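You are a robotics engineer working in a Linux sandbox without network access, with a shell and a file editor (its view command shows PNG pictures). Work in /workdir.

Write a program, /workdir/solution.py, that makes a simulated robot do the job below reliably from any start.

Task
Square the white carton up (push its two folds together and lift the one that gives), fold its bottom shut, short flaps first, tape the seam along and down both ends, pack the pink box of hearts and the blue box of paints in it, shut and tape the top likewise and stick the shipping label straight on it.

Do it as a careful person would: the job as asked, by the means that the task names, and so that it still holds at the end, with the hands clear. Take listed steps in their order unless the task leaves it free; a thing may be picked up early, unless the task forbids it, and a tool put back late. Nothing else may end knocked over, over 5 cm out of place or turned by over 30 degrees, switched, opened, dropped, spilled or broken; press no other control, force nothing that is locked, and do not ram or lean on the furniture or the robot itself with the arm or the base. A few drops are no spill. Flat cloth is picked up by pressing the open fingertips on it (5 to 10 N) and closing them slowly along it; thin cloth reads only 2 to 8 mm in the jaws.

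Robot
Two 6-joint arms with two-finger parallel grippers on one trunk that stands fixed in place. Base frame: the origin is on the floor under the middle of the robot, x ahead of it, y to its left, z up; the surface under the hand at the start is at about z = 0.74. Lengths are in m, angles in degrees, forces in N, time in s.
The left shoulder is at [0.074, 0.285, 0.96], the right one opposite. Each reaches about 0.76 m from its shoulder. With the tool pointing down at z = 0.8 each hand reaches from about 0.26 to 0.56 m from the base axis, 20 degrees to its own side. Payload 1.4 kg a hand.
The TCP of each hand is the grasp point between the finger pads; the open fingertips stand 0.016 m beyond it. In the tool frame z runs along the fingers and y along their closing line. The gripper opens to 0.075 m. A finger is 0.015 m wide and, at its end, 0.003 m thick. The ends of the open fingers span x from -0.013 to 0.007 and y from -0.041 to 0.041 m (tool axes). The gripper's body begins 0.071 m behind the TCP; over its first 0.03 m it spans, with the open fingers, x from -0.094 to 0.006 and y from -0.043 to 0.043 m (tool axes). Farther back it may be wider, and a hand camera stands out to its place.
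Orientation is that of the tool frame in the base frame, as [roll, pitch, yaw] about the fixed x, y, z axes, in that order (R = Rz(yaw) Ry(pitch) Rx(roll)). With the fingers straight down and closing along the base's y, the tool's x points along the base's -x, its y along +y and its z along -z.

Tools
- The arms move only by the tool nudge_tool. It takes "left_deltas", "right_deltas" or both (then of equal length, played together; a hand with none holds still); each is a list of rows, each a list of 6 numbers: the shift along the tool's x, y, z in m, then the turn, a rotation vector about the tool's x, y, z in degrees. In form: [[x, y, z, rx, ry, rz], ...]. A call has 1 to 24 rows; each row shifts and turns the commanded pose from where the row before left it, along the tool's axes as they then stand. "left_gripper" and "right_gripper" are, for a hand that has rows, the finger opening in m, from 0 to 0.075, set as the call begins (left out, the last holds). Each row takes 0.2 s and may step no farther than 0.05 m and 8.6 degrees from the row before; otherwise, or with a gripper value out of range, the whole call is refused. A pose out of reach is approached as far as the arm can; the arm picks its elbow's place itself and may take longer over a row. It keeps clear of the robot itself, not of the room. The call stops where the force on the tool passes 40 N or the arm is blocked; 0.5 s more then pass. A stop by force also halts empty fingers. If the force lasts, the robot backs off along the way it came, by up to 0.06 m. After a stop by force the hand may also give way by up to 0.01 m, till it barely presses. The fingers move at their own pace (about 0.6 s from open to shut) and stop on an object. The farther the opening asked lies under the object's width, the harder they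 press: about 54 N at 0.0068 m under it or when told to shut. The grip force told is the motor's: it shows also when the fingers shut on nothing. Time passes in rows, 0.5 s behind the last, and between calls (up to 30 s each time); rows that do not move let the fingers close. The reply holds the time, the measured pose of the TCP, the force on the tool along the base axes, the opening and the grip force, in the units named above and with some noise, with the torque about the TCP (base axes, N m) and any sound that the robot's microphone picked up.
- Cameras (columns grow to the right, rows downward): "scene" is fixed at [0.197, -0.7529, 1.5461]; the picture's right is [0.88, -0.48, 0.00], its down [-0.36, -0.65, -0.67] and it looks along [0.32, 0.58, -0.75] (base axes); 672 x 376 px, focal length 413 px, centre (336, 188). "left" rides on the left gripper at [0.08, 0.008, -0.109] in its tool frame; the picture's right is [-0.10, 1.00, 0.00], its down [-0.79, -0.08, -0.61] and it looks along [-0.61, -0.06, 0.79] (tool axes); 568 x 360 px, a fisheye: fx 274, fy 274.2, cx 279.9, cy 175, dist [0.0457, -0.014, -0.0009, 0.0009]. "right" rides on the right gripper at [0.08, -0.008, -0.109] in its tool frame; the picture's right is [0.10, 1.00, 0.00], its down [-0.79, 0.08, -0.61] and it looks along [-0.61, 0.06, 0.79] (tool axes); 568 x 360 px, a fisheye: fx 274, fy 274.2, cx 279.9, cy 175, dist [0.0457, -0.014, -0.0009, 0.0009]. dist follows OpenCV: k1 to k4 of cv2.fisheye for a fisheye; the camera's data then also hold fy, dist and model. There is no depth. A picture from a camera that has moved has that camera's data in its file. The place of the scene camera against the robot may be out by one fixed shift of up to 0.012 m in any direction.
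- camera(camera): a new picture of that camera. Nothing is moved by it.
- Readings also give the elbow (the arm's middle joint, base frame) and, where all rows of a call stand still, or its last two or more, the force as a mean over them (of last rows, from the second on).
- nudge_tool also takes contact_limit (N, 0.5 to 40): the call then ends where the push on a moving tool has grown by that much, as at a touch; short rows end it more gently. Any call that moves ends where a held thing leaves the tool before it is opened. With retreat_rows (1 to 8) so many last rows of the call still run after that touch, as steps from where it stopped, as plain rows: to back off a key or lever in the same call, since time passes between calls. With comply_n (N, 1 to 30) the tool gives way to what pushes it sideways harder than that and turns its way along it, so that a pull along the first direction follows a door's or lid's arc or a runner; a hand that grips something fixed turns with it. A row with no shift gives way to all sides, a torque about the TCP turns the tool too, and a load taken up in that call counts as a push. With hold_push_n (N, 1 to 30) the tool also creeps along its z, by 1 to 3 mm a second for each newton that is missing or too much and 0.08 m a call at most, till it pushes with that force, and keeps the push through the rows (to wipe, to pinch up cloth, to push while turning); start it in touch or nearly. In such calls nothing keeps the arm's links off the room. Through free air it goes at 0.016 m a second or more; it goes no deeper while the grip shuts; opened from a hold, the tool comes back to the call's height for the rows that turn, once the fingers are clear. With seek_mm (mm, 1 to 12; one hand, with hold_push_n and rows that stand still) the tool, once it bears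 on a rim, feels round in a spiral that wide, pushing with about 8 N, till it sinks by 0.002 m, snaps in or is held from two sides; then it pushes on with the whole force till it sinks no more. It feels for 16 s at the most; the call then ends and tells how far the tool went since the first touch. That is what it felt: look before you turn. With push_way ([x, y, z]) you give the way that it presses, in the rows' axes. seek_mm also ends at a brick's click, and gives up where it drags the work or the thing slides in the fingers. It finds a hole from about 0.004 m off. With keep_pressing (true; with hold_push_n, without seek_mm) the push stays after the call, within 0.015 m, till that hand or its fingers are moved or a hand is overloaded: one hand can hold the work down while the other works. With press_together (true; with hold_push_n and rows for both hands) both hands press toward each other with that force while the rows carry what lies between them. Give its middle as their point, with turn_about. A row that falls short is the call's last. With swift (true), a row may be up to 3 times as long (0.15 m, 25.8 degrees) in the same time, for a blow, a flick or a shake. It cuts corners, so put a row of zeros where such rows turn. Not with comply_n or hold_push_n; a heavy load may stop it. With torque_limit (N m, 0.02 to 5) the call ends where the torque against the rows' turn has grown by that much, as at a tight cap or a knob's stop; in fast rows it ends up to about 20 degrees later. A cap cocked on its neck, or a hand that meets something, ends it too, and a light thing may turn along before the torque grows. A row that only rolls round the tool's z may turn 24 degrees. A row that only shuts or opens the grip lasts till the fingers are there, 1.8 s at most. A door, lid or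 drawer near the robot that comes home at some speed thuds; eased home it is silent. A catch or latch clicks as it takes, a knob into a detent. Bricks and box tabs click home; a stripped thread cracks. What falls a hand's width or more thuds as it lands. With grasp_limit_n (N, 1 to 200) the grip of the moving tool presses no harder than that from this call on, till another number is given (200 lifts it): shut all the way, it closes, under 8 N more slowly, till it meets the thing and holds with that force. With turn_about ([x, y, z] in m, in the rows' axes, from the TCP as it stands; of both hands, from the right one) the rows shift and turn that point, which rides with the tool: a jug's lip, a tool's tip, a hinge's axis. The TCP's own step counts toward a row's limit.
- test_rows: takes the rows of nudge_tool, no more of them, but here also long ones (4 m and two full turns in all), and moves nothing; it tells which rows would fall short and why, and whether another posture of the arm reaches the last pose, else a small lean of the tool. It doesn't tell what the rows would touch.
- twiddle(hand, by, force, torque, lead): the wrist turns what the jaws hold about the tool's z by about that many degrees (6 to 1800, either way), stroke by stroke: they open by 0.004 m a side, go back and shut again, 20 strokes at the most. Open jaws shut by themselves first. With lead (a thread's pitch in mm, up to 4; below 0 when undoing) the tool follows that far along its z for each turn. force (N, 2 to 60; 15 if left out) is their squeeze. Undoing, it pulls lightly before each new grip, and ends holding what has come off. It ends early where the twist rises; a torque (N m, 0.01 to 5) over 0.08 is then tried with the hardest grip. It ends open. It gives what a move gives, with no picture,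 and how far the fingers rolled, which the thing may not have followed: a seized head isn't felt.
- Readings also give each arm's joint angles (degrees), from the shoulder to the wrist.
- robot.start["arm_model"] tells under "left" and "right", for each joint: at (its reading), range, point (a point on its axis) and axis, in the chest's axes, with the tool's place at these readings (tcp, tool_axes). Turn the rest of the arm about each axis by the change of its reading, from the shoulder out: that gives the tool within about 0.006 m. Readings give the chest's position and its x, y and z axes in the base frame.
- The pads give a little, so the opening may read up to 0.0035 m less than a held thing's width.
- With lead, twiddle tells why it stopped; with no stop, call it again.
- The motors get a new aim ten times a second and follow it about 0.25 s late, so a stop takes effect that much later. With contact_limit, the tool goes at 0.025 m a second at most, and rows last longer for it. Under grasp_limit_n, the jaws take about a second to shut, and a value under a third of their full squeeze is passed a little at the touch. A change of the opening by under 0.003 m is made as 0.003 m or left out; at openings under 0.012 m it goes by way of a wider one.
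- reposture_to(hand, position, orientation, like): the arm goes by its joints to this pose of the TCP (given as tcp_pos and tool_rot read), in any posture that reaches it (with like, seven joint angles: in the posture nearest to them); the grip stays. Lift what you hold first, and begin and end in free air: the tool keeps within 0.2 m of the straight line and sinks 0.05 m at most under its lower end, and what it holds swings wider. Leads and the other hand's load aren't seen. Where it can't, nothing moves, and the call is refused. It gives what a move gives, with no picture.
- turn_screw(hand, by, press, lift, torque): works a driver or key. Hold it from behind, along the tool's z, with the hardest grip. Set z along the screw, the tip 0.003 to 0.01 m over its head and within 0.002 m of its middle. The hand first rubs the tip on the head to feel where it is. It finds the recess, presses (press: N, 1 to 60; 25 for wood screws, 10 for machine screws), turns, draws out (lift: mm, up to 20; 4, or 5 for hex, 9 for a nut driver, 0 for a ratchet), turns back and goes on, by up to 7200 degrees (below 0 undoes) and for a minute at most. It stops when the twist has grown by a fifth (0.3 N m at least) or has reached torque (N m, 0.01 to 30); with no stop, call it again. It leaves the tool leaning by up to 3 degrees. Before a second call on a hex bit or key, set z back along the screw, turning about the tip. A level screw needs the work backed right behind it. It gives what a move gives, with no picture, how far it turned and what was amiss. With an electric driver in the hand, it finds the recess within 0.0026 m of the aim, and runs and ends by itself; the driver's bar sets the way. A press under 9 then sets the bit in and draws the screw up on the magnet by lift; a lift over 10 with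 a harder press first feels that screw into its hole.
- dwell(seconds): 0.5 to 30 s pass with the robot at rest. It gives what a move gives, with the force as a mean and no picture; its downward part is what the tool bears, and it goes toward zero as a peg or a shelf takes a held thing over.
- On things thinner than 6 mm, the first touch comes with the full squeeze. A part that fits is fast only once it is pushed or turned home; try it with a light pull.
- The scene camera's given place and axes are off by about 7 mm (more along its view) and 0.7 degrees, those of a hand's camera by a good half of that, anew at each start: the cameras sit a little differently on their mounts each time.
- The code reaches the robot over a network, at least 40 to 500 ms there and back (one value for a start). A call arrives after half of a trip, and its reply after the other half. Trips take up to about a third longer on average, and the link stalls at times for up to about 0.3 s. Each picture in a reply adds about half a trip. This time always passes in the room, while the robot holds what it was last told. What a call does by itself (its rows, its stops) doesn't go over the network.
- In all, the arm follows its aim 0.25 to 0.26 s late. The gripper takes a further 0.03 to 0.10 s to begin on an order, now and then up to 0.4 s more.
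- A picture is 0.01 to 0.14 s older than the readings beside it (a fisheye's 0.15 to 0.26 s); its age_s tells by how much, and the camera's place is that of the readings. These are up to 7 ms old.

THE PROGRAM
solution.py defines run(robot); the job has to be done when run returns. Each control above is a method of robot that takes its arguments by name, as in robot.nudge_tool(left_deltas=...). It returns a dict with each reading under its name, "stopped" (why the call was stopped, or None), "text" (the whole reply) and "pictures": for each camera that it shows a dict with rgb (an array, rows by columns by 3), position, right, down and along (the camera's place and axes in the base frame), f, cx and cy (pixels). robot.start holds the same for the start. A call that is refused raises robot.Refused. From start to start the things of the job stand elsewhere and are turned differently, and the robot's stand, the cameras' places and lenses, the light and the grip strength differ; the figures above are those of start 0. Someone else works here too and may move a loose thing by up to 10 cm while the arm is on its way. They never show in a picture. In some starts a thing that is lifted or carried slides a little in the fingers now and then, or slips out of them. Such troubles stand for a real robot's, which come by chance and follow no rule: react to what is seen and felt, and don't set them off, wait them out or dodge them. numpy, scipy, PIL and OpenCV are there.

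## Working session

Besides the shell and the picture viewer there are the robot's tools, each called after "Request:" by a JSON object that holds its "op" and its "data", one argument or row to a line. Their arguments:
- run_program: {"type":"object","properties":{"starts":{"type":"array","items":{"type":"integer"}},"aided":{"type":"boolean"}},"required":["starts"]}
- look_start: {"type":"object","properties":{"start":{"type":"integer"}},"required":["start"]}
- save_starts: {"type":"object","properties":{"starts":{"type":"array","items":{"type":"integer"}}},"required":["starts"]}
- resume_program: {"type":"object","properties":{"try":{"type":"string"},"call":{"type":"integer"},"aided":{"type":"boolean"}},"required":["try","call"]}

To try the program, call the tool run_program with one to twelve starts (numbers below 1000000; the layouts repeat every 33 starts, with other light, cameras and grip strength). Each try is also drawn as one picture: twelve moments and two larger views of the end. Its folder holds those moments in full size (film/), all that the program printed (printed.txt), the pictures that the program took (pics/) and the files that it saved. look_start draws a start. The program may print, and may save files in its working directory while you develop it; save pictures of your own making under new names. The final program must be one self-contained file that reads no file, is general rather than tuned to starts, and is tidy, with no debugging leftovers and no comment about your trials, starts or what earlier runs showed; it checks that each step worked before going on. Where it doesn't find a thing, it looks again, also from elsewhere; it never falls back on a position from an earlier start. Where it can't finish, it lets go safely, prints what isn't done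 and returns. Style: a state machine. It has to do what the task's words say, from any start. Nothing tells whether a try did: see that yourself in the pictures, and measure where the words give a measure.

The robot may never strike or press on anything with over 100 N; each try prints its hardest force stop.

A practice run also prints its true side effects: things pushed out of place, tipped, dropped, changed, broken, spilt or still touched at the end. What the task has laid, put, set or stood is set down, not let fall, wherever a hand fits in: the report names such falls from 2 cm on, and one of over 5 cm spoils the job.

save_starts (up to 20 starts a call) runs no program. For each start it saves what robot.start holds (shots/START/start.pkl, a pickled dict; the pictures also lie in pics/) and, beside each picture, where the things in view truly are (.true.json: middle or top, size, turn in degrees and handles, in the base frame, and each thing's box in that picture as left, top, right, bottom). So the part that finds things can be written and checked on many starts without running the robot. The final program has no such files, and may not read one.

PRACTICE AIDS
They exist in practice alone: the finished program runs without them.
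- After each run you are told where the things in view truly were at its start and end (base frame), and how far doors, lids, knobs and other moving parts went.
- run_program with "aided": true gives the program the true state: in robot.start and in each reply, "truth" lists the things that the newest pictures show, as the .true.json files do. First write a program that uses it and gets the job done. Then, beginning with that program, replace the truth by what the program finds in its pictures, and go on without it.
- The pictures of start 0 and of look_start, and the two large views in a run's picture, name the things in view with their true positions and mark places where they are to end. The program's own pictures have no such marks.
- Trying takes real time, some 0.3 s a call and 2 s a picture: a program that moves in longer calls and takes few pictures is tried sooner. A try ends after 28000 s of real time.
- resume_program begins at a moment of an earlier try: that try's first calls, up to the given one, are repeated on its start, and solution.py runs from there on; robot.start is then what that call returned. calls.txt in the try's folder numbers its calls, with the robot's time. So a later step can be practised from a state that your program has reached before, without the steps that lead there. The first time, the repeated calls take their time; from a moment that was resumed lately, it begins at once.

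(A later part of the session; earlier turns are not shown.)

View /workdir/v/m.png

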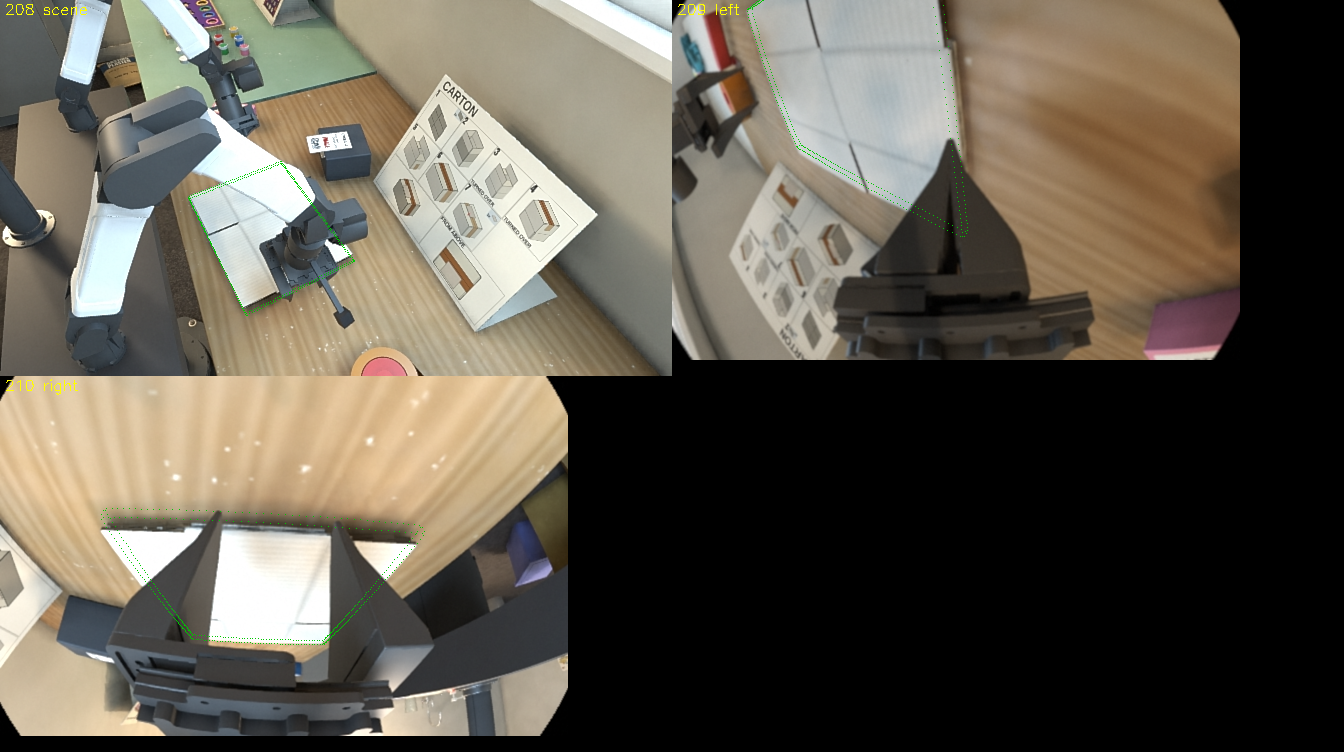

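```bash
cd /workdir && ls && cat build.sh && wc -l src/* && cat src/a_geometry.py
```

```text
__pycache__
a1.txt
a2.txt
body.py
build.sh
cam.py
ctl.py
dev.py
dry.py
dryrun.py
ed.py
exp.py
fitbox.py
found.pkl
fr.pkl
freeba.py
geo.py
kin.py
lay.py
lg
lib.py
lp
mkposes.py
mkposes2.py
mont.py
offl.py
ov.py
pics
plan.py
poses.pkl
pr
prog.py
reach.py
runs
shots
solution.py
src
start0
steps.py
t1.py
t10.py
t11.py
t2.py
t3.py
t4.py
t5.py
t6.py
t7.py
t8.py
t9.py
v
x1.py
#!/bin/bash
cd /workdir && cat src/[a-z]_*.py > prog.py && python3 -c "import prog"
  210 src/a_geometry.py
  386 src/b_arms.py
  196 src/c_vision.py
  169 src/d_fitting.py
  123 src/e_things.py
   63 src/f_carton.py
  107 src/g_scene.py
   99 src/h_boxes.py
  142 src/i_opening.py
   53 src/z_job.py
 1548 total
"""Square up, fold, tape, pack and label a carton with a two-armed robot.

The program is a state machine (class Job). Lengths are in m, angles in degrees, forces in N,
all in the robot's base frame unless a name says otherwise.
"""
from dataclasses import dataclass, field, replace
from functools import partial
from itertools import combinations, product

import cv2
import numpy as np
from scipy.spatial.transform import Rotation


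class Setback(Exception):
    """A step did not give the result that it should."""


# ---------------------------------------------------------------- geometry

X, Y, Z = np.eye(3)
ZERO = np.zeros(3)
LEVEL = X + Y
TABLE = 0.74


def vec(*values):
    return np.array(values, float)


def norm(v):
    return np.linalg.norm(v, axis=-1)


def unit(v):
    return v / np.maximum(norm(v), 1e-12)[..., None]


def sin(angle):
    return np.sin(np.radians(angle))


def cos(angle):
    return np.cos(np.radians(angle))


def wrap(angle, period=360):
    return (angle + period / 2) % period - period / 2


def heading(angle):
    return vec(cos(angle), sin(angle), 0)


def azimuth(v):
    return np.degrees(np.arctan2(v[1], v[0]))


def at_height(p, z):
    return vec(p[0], p[1], z)


def turn(axis, angle=1.0):
    """The rotation by the rotation vector axis * angle."""
    return Rotation.from_rotvec(axis * angle, degrees=True).as_matrix()


def turn_between(a, b):
    """The rotation vector from orientation a to b, in a's axes."""
    return Rotation.from_matrix(a.T @ b).as_rotvec(degrees=True)


def frame(z, x):
    z = unit(z)
    x = unit(x - z * (x @ z))
    return np.column_stack([x, np.cross(z, x), z])


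def tool(bearing, tilt, roll=0.0):
    """A hand whose fingers point down, raised by tilt toward bearing and rolled about themselves."""
    return turn(Z, bearing) @ turn(Y, 180 - tilt) @ turn(Z, roll)


@dataclass
class Block:
    """An upright box: its middle, its size and the bearing of its first side."""
    middle: np.ndarray
    size: np.ndarray
    bearing: float = 0.0

    def distance(self, points):
        local = np.abs((points - self.middle) @ turn(Z, self.bearing)) - self.size / 2
        return norm(np.maximum(local, 0)) + np.minimum(local.max(-1), 0)

    def corners(self):
        signs = np.array(list(product((-0.5, 0.5), repeat=3)))
        return self.middle + (signs * self.size) @ turn(Z, self.bearing).T


def beads(start, end, radius, count):
    """A row of spheres (x, y, z, radius)."""
    return np.c_[np.linspace(start, end, count), np.full(count, radius)]


def placed(spheres, p, R):
    """Spheres given in the frame (p, R), in the base frame; p and R may be stacks."""
    middles = spheres[..., :3] @ np.swapaxes(R, -1, -2) + p[..., None, :]
    return np.concatenate([middles, np.broadcast_to(spheres[..., 3:], middles[..., :1].shape)], -1)


# ---------------------------------------------------------------- kinematics

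SIDES = {'left': 1, 'right': -1}
LOWER = vec(-148, -88, 2, -88, 2, -118)
UPPER = vec(173, 118, 175, 88, 178, 118)
UPPER_ARM, FOREARM, ELBOW_STEP, WRIST_LINK = 0.264, 0.245, 0.06, 0.074
WRIST_TO_TCP = vec(0.044, 0, 0.1663)
TIP = vec(-0.003, 0, 0.016)
OPEN = 0.075
ROBOT_BODY = [Block(vec(-0.05, 0, 0.45), vec(0.4, 0.9, 0.8)), Block(vec(-0.045, 0, 1.3), vec(0.08, 0.08, 1))]


def shoulder(side):
    return vec(0.06, 0.3 * side, 0.96)


def linkage(side, q):
    """Joint points, joint axes, TCP and tool orientation for joint angles q (or a stack of them)."""
    q1, q2, q3, q4, q5, q6 = np.moveaxis(np.asarray(q, float)[..., None], -2, 0)
    out = cos(q1) * X - side * sin(q1) * Y
    across, up = np.cross(Z, out), np.broadcast_to(Z, out.shape)

    def pitched(angle):
        return cos(angle) * out - sin(angle) * up, sin(angle) * out + cos(angle) * up

    fore, fore_up = pitched(q2 + q3 - 90)
    link, link_up = pitched(q2 + q3 + q4 - 90)
    yaw, roll = side * (q5 - 90), -side * q6
    z, y = cos(yaw) * link + sin(yaw) * across, cos(yaw) * across - sin(yaw) * link
    R = np.stack([sin(roll) * y - cos(roll) * link_up, cos(roll) * y + sin(roll) * link_up, z], -1)
    base = shoulder(side) + 0.02 * out
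    elbow = base + UPPER_ARM * pitched(q2)[1]
    knuckle = elbow + FOREARM * fore + ELBOW_STEP * fore_up
    wrist = knuckle + WRIST_LINK * link
    points = np.stack([base - 0.02 * out, base, elbow, knuckle, wrist, wrist], -2)
    axes = np.stack([-side * up, across, across, across, side * link_up, -side * z], -2)
    return points, axes, wrist + R @ WRIST_TO_TCP, R


def forward(side, q):
    return linkage(side, q)[2:]


def inverse(side, p, R):
    """Joint angles for a TCP pose, and how many degrees they are inside their range (below 0: outside)."""
    wrist = p - R @ WRIST_TO_TCP - shoulder(side)
    bearing = azimuth(wrist)
    out, across = heading(bearing), heading(bearing + 90)
    x, y, z = R.T
    pitch = wrap(np.degrees(np.arctan2(-z[2], z @ out)) - 90) + 90
    yaw = np.degrees(np.arcsin(np.clip(z @ across, -1, 1)))
    roll = np.degrees(np.arctan2(x @ across, y @ across))
    ahead, above = wrist @ out - 0.02 - WRIST_LINK * cos(pitch), wrist[2] + WRIST_LINK * sin(pitch)
    span, fore = np.hypot(ahead, above), np.hypot(FOREARM, ELBOW_STEP)
    bend = np.arccos(np.clip((span ** 2 - UPPER_ARM ** 2 - fore ** 2) / (2 * UPPER_ARM * fore), -1, 1))
    q2 = np.degrees(np.arctan2(ahead, above) - np.arctan2(fore * np.sin(bend), UPPER_ARM + fore * np.cos(bend)))
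    q3 = np.degrees(bend + np.arctan2(ELBOW_STEP, FOREARM))
    q = vec(-side * bearing, q2, q3, pitch - q2 - q3 + 90, 90 + side * yaw, -side * roll)
    return q, min((q - LOWER).min(), (UPPER - q).min(), 500 * (UPPER_ARM + fore - span))


def jacobian(side, q, point):
    """Shift of a point on the hand and turn of the hand, for a radian of each joint."""
    points, axes = linkage(side, q)[:2]
    return np.vstack([np.cross(axes, point - points).T, axes.T])


def hand_spheres(gap):
    parts = [beads((-0.044, 0, -0.11), (-0.044, 0, -0.17), 0.036, 3),
             beads((-0.004, -0.036, -0.074), (-0.004, 0.036, -0.074), 0.015, 4),
             beads((0.01, 0, -0.125), (0.07, 0, -0.12), 0.008, 4), [(0.087, 0, -0.118, 0.02)]]
    for sign in (1, -1):
        y = sign * gap / 2
        parts += [beads((0, y + sign * 0.002, 0.010), (0, y + sign * 0.005, -0.026), 0.008, 5),
                  beads((-0.001, y + sign * 0.008, -0.041), (-0.001, y + sign * 0.012, -0.057), 0.013, 2),
                  beads((-0.012, y + sign * 0.003, -0.002), (-0.065, y + sign * 0.008, -0.06), 0.008, 7),
                  beads((-0.016, y + sign * 0.007, -0.03), (-0.03, y + sign * 0.01, -0.056), 0.013, 3),
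                  beads((-0.016, sign * 0.026, -0.09), (-0.076, sign * 0.026, -0.086), 0.021, 3)]
    return np.vstack(parts)


def arm_spheres(side, q, hand):
    """Spheres that cover an arm, with those of the hand given in the tool frame."""
    points, axes, p, R = linkage(side, q)
    _, base, elbow, knuckle, wrist, _ = np.moveaxis(points, -2, 0)
    back = side * axes[..., 4, :]
    links = [(base, elbow, 0.04, 6), (elbow, knuckle, 0.038, 7),
             (knuckle + 0.03 * back, wrist + 0.065 * back, 0.036, 3), (wrist, wrist, 0.036, 1)]
    parts = []
    for start, end, radius, count in links:
        middles = np.linspace(start, end, count, axis=-2)
        parts.append(np.concatenate([middles, np.full_like(middles[..., :1], radius)], -1))
    return np.concatenate(parts + [placed(hand, p, R)], -2)


def sphere_gap(a, b):
    """The least gap between two sets of spheres; either may be a stack."""
    square = ((a[..., :3] ** 2).sum(-1)[..., :, None] + (b[..., :3] ** 2).sum(-1)[..., None, :]
              - 2 * a[..., :3] @ np.swapaxes(b[..., :3], -1, -2))
    return (np.sqrt(np.maximum(square, 0)) - a[..., :, None, 3] - b[..., None, :, 3]).min((-1, -2))
```

```bash
cd /workdir && cat src/b_arms.py
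```

```text
# ---------------------------------------------------------------- arms

STIFFNESS = np.radians([80, 80, 80, 10, 10, 10])  # N m a degree
FLEX = vec(0.04, 0.04, 0.04, 0.6, 0.6, 0.6)  # degrees a N m that the motors' readings miss
FRICTION = vec(0.3, 0.7, 1.0, 0.9, 0.55, 0.58)  # degrees
TRIM_LIMIT = vec(3, 4.5, 4, 14, 12, 12)
HAND_WEIGHT, HAND_CENTRE = 9.5, vec(-0.04, 0, -0.11)
ARM_GUARD = 0.02
ELBOW_ROOM = 0.035
SIGHT = vec(-0.37, 0, 0.93)  # the middle of a hand camera's free view, in the tool frame


class Slipped(Setback):
    """What a hand carried has left it."""


@dataclass
class Aim:
    """The tool point `at` is to be at p, with the tool turned R, pushing with `force`.

    Along the direction `soft` the place is left to what the tool touches.
    """
    p: np.ndarray
    R: np.ndarray
    at: np.ndarray = field(default_factory=TIP.copy)
    force: np.ndarray = field(default_factory=ZERO.copy)
    soft: np.ndarray = None

    @property
    def tcp(self):
        return self.p - self.R @ self.at

    def by(self, shift):
        return replace(self, p=self.p + shift)

    def back(self, distance):
        return self.by(-distance * self.R[:, 2])

    def pushing(self, force, soft=None):
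        return replace(self, force=force, soft=soft)


@dataclass
class Load:
    """What a hand carries, in the tool frame."""
    weight: float
    centre: np.ndarray
    spheres: np.ndarray


class Arm:
    """One arm: where it truly is, and which commands bring its soft joints to an aim."""

    def __init__(self, name, start):
        self.name, self.side = name, SIDES[name]
        self.offset, self.trim, self.sense = np.zeros((3, 6))
        self.base = ZERO, np.eye(3)
        self.friction = FRICTION.copy()
        self.load = self.aim = None
        self.adrift = False
        self.read(start)
        self.command, self.aim = self.reading, self.here()
        picture, (p, R) = start['pictures'][name], self.reading
        self.given_mount = R.T @ (picture['position'] - p), R.T @ camera_axes(picture)
        self.mount = self.given_mount

    def read(self, reply):
        turned = Rotation.from_euler('xyz', reply[self.name + '_tool_rot'], degrees=True)
        self.reading = np.array(reply[self.name + '_tcp_pos']), turned.as_matrix()
        self.gap = reply[self.name + '_finger_gap']
        self.locate()

    def locate(self):
        self.q = self.true_angles(inverse(self.side, *self.reading)[0])
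        self.p, self.R = self.pose(self.q)

    def pose(self, q):
        p, R = forward(self.side, q)
        return self.base[0] + p @ self.base[1].T, self.base[1] @ R

    def solve(self, aim):
        return inverse(self.side, (aim.tcp - self.base[0]) @ self.base[1], self.base[1].T @ aim.R)

    def true_angles(self, read):
        q = read + self.offset
        return q - FLEX * (self.hand_torque(q) + self.work_torque(q, self.aim))

    def torque(self, q, at, force):
        p, R = forward(self.side, q)
        return force @ jacobian(self.side, q, p + R @ at)[:3]

    def hand_torque(self, q):
        return self.torque(q, HAND_CENTRE, HAND_WEIGHT * Z)

    def work_torque(self, q, aim):
        carrying = self.torque(q, self.load.centre, self.load.weight * Z) if self.load else 0
        return carrying + (self.torque(q, aim.at, aim.force) if aim else 0)

    def point(self, at=TIP):
        return self.p + self.R @ at

    def faces(self, point):
        return unit((point - self.point(self.mount[0])) @ self.R) @ SIGHT > cos(48)

    def leaning(self, p, lean, bearing=0):
        """Fingers down at p, their closing line across a bearing, leant away from the shoulder for reach."""
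        return turn(np.cross(unit((p - shoulder(self.side)) * LEVEL), Z), lean) @ tool(bearing, 0)

    def here(self, at=TIP):
        return Aim(self.point(at), self.R, at)

    def posture(self, q):
        return Aim(*self.pose(q), ZERO)

    def angles(self, aim):
        return self.solve(aim)[0]

    def margin(self, *aims):
        """How many degrees the joints stay inside their range at these aims."""
        least = []
        for aim in aims:
            q, margin = self.solve(aim)
            least.append(min(margin + 4, (q - self.offset - LOWER).min(), (UPPER + self.offset - q).min()))
        return min(least)

    def spheres(self, q=None, gap=None):
        hand = hand_spheres(self.gap if gap is None else gap)
        hand = np.vstack([hand, self.load.spheres]) if self.load else hand
        return placed(arm_spheres(self.side, self.q if q is None else q, hand), *self.base)

    def yielded(self, aim, lead=0.0):
        if aim.soft is None:
            return aim
        ahead = (self.point(aim.at) - aim.p) @ aim.soft + lead * np.sign(aim.force @ aim.soft)
        return aim.by(aim.soft * np.clip(ahead, -0.02, 0.02))

    def between(self, a, b, share, by_joints):
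        if by_joints:
            p, R = self.pose(self.angles(a) * (1 - share) + self.angles(b) * share)
            p = p + R @ b.at
        else:
            p, R = (a.tcp + a.R @ b.at) * (1 - share) + b.p * share, a.R @ turn(turn_between(a.R, b.R), share)
        return Aim(p, R, b.at, a.force * (1 - share) + b.force * share)

    def commands(self, aims):
        """Joint commands for a way, with an allowance for sag and for friction."""
        resting, self.sense = self.q, np.zeros(6)
        commands = [inverse(self.side, *self.command)[0]]
        for aim in aims:
            q, margin = self.solve(aim)
            if margin < -4:
                raise Setback(f'the {self.name} hand cannot reach {aim.p.round(2)}')
            moves = np.abs(q - resting) > 0.12
            self.sense, resting = np.where(moves, np.sign(q - resting), self.sense), np.where(moves, q, resting)
            work = self.work_torque(q, aim)
            q = q - self.offset + FLEX * (work + self.hand_torque(q)) + work / STIFFNESS
            commands.append(np.clip(q + self.trim + self.friction * self.sense, LOWER + 1 + vec(0, 0, 15, 0, 0, 0),
                                    UPPER - 1))
        return commands


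def stride(a, b, step, angle):
    """How many rows it takes from pose a to pose b."""
    return max(1, int(np.ceil(max(norm(b[0] - a[0]) / step, norm(turn_between(a[1], b[1])) / angle))))


class Rig:
    """Both arms and the cameras."""

    def __init__(self, robot):
        self.robot = robot
        self.arms = {name: Arm(name, robot.start) for name in SIDES}
        self.left, self.right = self.arms.values()
        self.scene_pose = None
        self.obstacles = {'table': Block(vec(0.7, 0, TABLE - 0.1), vec(1.2, 3, 0.2))}
        self.heard = ''
        self.random = np.random.default_rng(0)

    def other(self, arm):
        return self.left if arm is self.right else self.right

    def call(self, control, **arguments):
        try:
            reply = getattr(self.robot, control)(**arguments)
        except self.robot.Refused as refusal:
            raise Setback(f'{control} was refused: {refusal}')
        for arm in self.arms.values():
            arm.read(reply)
        self.heard += ''.join(line for line in reply['text'].splitlines() if line.startswith('heard'))
        return reply

    def send(self, poses, jaws, **options):
        """Plays commanded poses as rows; tells why they were stopped, if they were."""
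        for first in range(0, len(next(iter(poses.values()))), 24):
            arguments = {name + '_gripper': float(np.clip(gap, 0, OPEN)) for name, gap in jaws.items()}
            for name, way in poses.items():
                way = [self.arms[name].command] + way[first:first + 24]
                arguments[name + '_deltas'] = [[*map(float, R.T @ (p2 - p)), *map(float, turn_between(R, R2))]
                                               for (p, R), (p2, R2) in zip(way, way[1:])]
            reply = self.call('nudge_tool', **arguments, **options)
            short = [arm for name, arm in self.arms.items() if f'{name} hand out of reach' in reply['text']]
            for name, way in poses.items():
                self.arms[name].command = way[first:first + 24][-1]
            for arm in self.arms.values() if reply['stopped'] else short:
                arm.command, arm.adrift = arm.reading, arm.adrift or not reply['stopped']
            if reply['stopped'] or short:
                return reply['stopped'] or 'a hand fell short of its way'
        return None

    def way_points(self, legs, step, angle, by_joints):
        """Aims at even steps along the legs, equally many for each hand."""
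        points = {name: [] for name in legs}
        last = {name: self.arms[name].yielded(self.arms[name].aim) for name in legs}
        for k in range(max(map(len, legs.values()))):
            goal = {name: self.arms[name].yielded(way[min(k, len(way) - 1)], 0.002) for name, way in legs.items()}
            count = max(stride((last[name].tcp, last[name].R), (aim.tcp, aim.R), step, angle)
                        for name, aim in goal.items())
            for name, aim in goal.items():
                points[name] += [self.arms[name].between(last[name], aim, (i + 1) / count, by_joints)
                                 for i in range(count)]
            last = goal
        return points

    def poses(self, points, still):
        commands = {name: self.arms[name].commands(aims) for name, aims in points.items()}
        poses = {name: [] for name in points}
        for k in range(len(next(iter(points.values())))):
            count = max(stride(forward(SIDES[name], way[k]), forward(SIDES[name], way[k + 1]), 0.044, 7.8)
                        for name, way in commands.items())
            count = max(count, *(int(np.abs(way[k + 1] - way[k]).max() / 10) + 1 for way in commands.values()))
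            for name, way in commands.items():
                poses[name] += zip(*forward(SIDES[name], np.linspace(way[k], way[k + 1], count + 1)[1:]))
        return {name: way + way[-1:] * still for name, way in poses.items()}

    def move(self, left=None, right=None, times=1, gain=0.7, step=0.03, angle=6, still=2, free=False,
             by_joints=False, jaws=None, retries=2):
        """Takes each hand through its aims, then trims its commands by `gain` of what is missing.

        A free move starts untrimmed. `times` repeats the last aim.
        """
        legs = {name: way if isinstance(way, list) else [way] for name, way in zip(SIDES, (left, right)) if way}
        arms = [self.arms[name] for name in legs]
        for _ in range(times):
            points = self.way_points(legs, step, angle, by_joints)
            before = {arm.name: arm.q for arm in arms}
            for arm in arms:
                arm.trim = arm.trim * (not free)
            poses = self.poses(points, still)
            for arm in arms:
                legs[arm.name] = legs[arm.name][-1:]
                arm.aim = legs[arm.name][0]
            stopped = self.send(poses, jaws or {})
            if stopped:
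                return self.after_stop(stopped, retries, gain=gain, step=step, jaws=jaws)
            for arm in arms:
                missing = arm.angles(arm.yielded(arm.aim)) - arm.q
                if not free:
                    arm.trim = np.clip(arm.trim + gain * missing, -TRIM_LIMIT, TRIM_LIMIT)
                elif still >= 3 and not arm.load:
                    lag = np.clip(missing * arm.sense, -0.6, 0.6) * (np.abs(arm.q - before[arm.name]) > 1.5)
                    arm.friction = np.clip(arm.friction + 0.25 * lag, 0.4 * FRICTION, 1.8 * FRICTION)

    def after_stop(self, reason, retries, **options):
        """A stop drops both hands' commands. Card that springs out of empty jaws is no reason to end a move."""
        goals = {name: arm.aim for name, arm in self.arms.items()}
        for arm in self.arms.values():
            arm.aim = arm.here(arm.aim.at)
        if 'held thing' in reason:
            for arm in self.arms.values():
                if arm.load and f'{arm.name} hand' in reason:
                    arm.load = None
                    raise Slipped(f'the {arm.name} hand lost what it held')
            if retries:
                return self.move(**goals, **options, retries=retries - 1)
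        for arm in self.arms.values():
            arm.trim = np.zeros(6)
        raise Setback(reason)

    def grip(self, limit=200, **gaps):
        stopped = self.send({name: [self.arms[name].command] for name in gaps}, gaps, grasp_limit_n=limit)
        if stopped:
            self.after_stop(stopped, 0)

    def anchor(self, arm):
        """Makes the commanded pose known again after a row fell short."""
        p, R = arm.reading
        self.call('reposture_to', hand=arm.name, position=p.tolist(),
                  orientation=Rotation.from_matrix(R).as_euler('xyz', degrees=True).tolist())
        arm.command, arm.adrift, arm.aim = (p, R), False, arm.here()

    def clearance(self, arm, q, other, ignore=()):
        spheres = arm.spheres(q)
        gaps = [sphere_gap(spheres, other) - ARM_GUARD]
        lower = spheres[..., 6:, :]
        for block in ROBOT_BODY + [block for name, block in self.obstacles.items() if name not in ignore]:
            gaps.append((block.distance(lower[..., :3]) - lower[..., 3]).min(-1))
        return np.min(gaps, 0)

    def route(self, arm, goal, other, ignore):
        """Postures that lead round the obstacles to the goal, and how far the way cuts into them."""
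        def judge(vias):
            ends = np.broadcast_to([arm.q, goal], (len(vias), 2, 6))
            corners = np.concatenate([ends[:, :1], vias, ends[:, 1:]], 1)
            way = np.linspace(corners[:, :-1], corners[:, 1:], 8, endpoint=False, axis=2).reshape(len(vias), -1, 6)
            gaps, tcp = self.clearance(arm, way, other, ignore), forward(arm.side, way)[0]
            wanted = np.minimum(ELBOW_ROOM, (at_ends + 0.25 * norm(tcp[:, :, None] - end_points)).min(-1) - 0.004)
            lack = np.maximum(wanted - gaps, 0).max(1)
            return lack, lack * 100 + np.abs(np.diff(corners, axis=1)).max(2).sum(1) / 400

        at_ends = self.clearance(arm, np.array([arm.q, goal]), other, ignore)
        end_points = forward(arm.side, np.array([arm.q, goal]))[0]
        best, spread = np.linspace(arm.q, goal, 4)[1:3], np.full((2, 6), 22.0)
        lack = judge(best[None])[0][0]
        if lack == 0:
            return [], 0
        for _ in range(7):
            noise = self.random.normal(size=(60, 2, 6)) + self.random.normal(size=(60, 1, 6))
            vias = np.clip(best + 0.7 * spread * noise, LOWER + vec(90, 45, 35, 10, 15, 10), UPPER - 10)
            vias[0] = best
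            lacks, costs = judge(vias)
            elite = np.argsort(costs)[:8]
            best, lack, spread = vias[elite[0]], lacks[elite[0]], 0.5 * spread + 0.5 * vias[elite].std(0)
        return [arm.posture(q) for q in best], lack

    def travel(self, left=None, right=None, jaws=None, ignore=()):
        """Takes the hands through free air, round the known things and each other."""
        goals = {name: aim for name, aim in zip(SIDES, (left, right)) if aim}
        options = dict(free=True, by_joints=True, step=0.045, angle=8, still=3)
        for name in goals:
            if self.arms[name].adrift:
                self.anchor(self.arms[name])
        ends = {name: self.arms[name].angles(aim) for name, aim in goals.items()}
        if len(goals) == 2:
            ways = [np.linspace(arm.q, ends[name], 16) for name, arm in self.arms.items()]
            gaps = np.minimum(self.clearance(self.left, ways[0], self.right.spheres(ways[1]), ignore),
                              self.clearance(self.right, ways[1], self.left.spheres(ways[0]), ignore))
            if gaps.min() >= min(ELBOW_ROOM, gaps[0], gaps[-1]) - 0.002:
                return self.move(**goals, jaws=jaws, **options)

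        def blocked(name):
            arm = self.arms[name]
            return -sphere_gap(arm.spheres(ends[name]), self.other(arm).spheres())

        for name in sorted(goals, key=blocked):
            arm = self.arms[name]
            vias, lack = self.route(arm, ends[name], self.other(arm).spheres(), ignore)
            if lack > ELBOW_ROOM:
                raise Setback(f'the {name} hand has no free way')
            self.move(**{name: vias + [goals[name]]}, jaws={name: jaws[name]} if name in (jaws or {}) else None,
                      **options)

    def vantage(self, arm, point, views, distance=0.34):
        """A free posture from which a hand's camera sees a point, from another side than the views do."""
        q = self.random.uniform(LOWER + vec(75, 50, 30, 12, 20, 12), UPPER - vec(100, 40, 35, 12, 20, 12), (40000, 6))
        p, R = arm.pose(q)
        sight = point - p - R @ arm.mount[0]
        ray = unit(sight)
        cost = (6 * norm(np.einsum('ni,nij->nj', ray, R) - SIGHT) + 8 * np.abs(norm(sight) - distance)
                + 2 * np.abs(ray[:, 2] + 0.72) + np.abs(q - arm.q).max(1) / 200)
        for view in views:
            cost += 0.8 * np.exp(-4 * norm(ray - unit(point - view.position)) ** 2)
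        best = np.argsort(cost)[:300]
        room = self.clearance(arm, q[best], self.other(arm).spheres())
        return arm.posture(q[best[np.argmin(cost[best] + 100 * np.maximum(0.05 - room, 0))]])

    def look(self, camera):
        picture = self.robot.camera(camera=camera)['pictures'][camera]
        view = View(camera, picture, np.vstack([arm.spheres() for arm in self.arms.values()]))
        if camera in self.arms:
            arm = self.arms[camera]
            R = view.axes @ arm.given_mount[1].T
            view.read = inverse(arm.side, view.position - R @ arm.given_mount[0], R)[0]
        self.place(view)
        return view

    def place(self, view):
        """Gives a view its calibrated pose."""
        if view.camera in self.arms:
            arm = self.arms[view.camera]
            view.q = arm.true_angles(view.read)
            p, R = arm.pose(view.q)
            view.position, view.axes = p + R @ arm.mount[0], R @ arm.mount[1]
        elif self.scene_pose:
            view.position, view.axes = self.scene_pose
```

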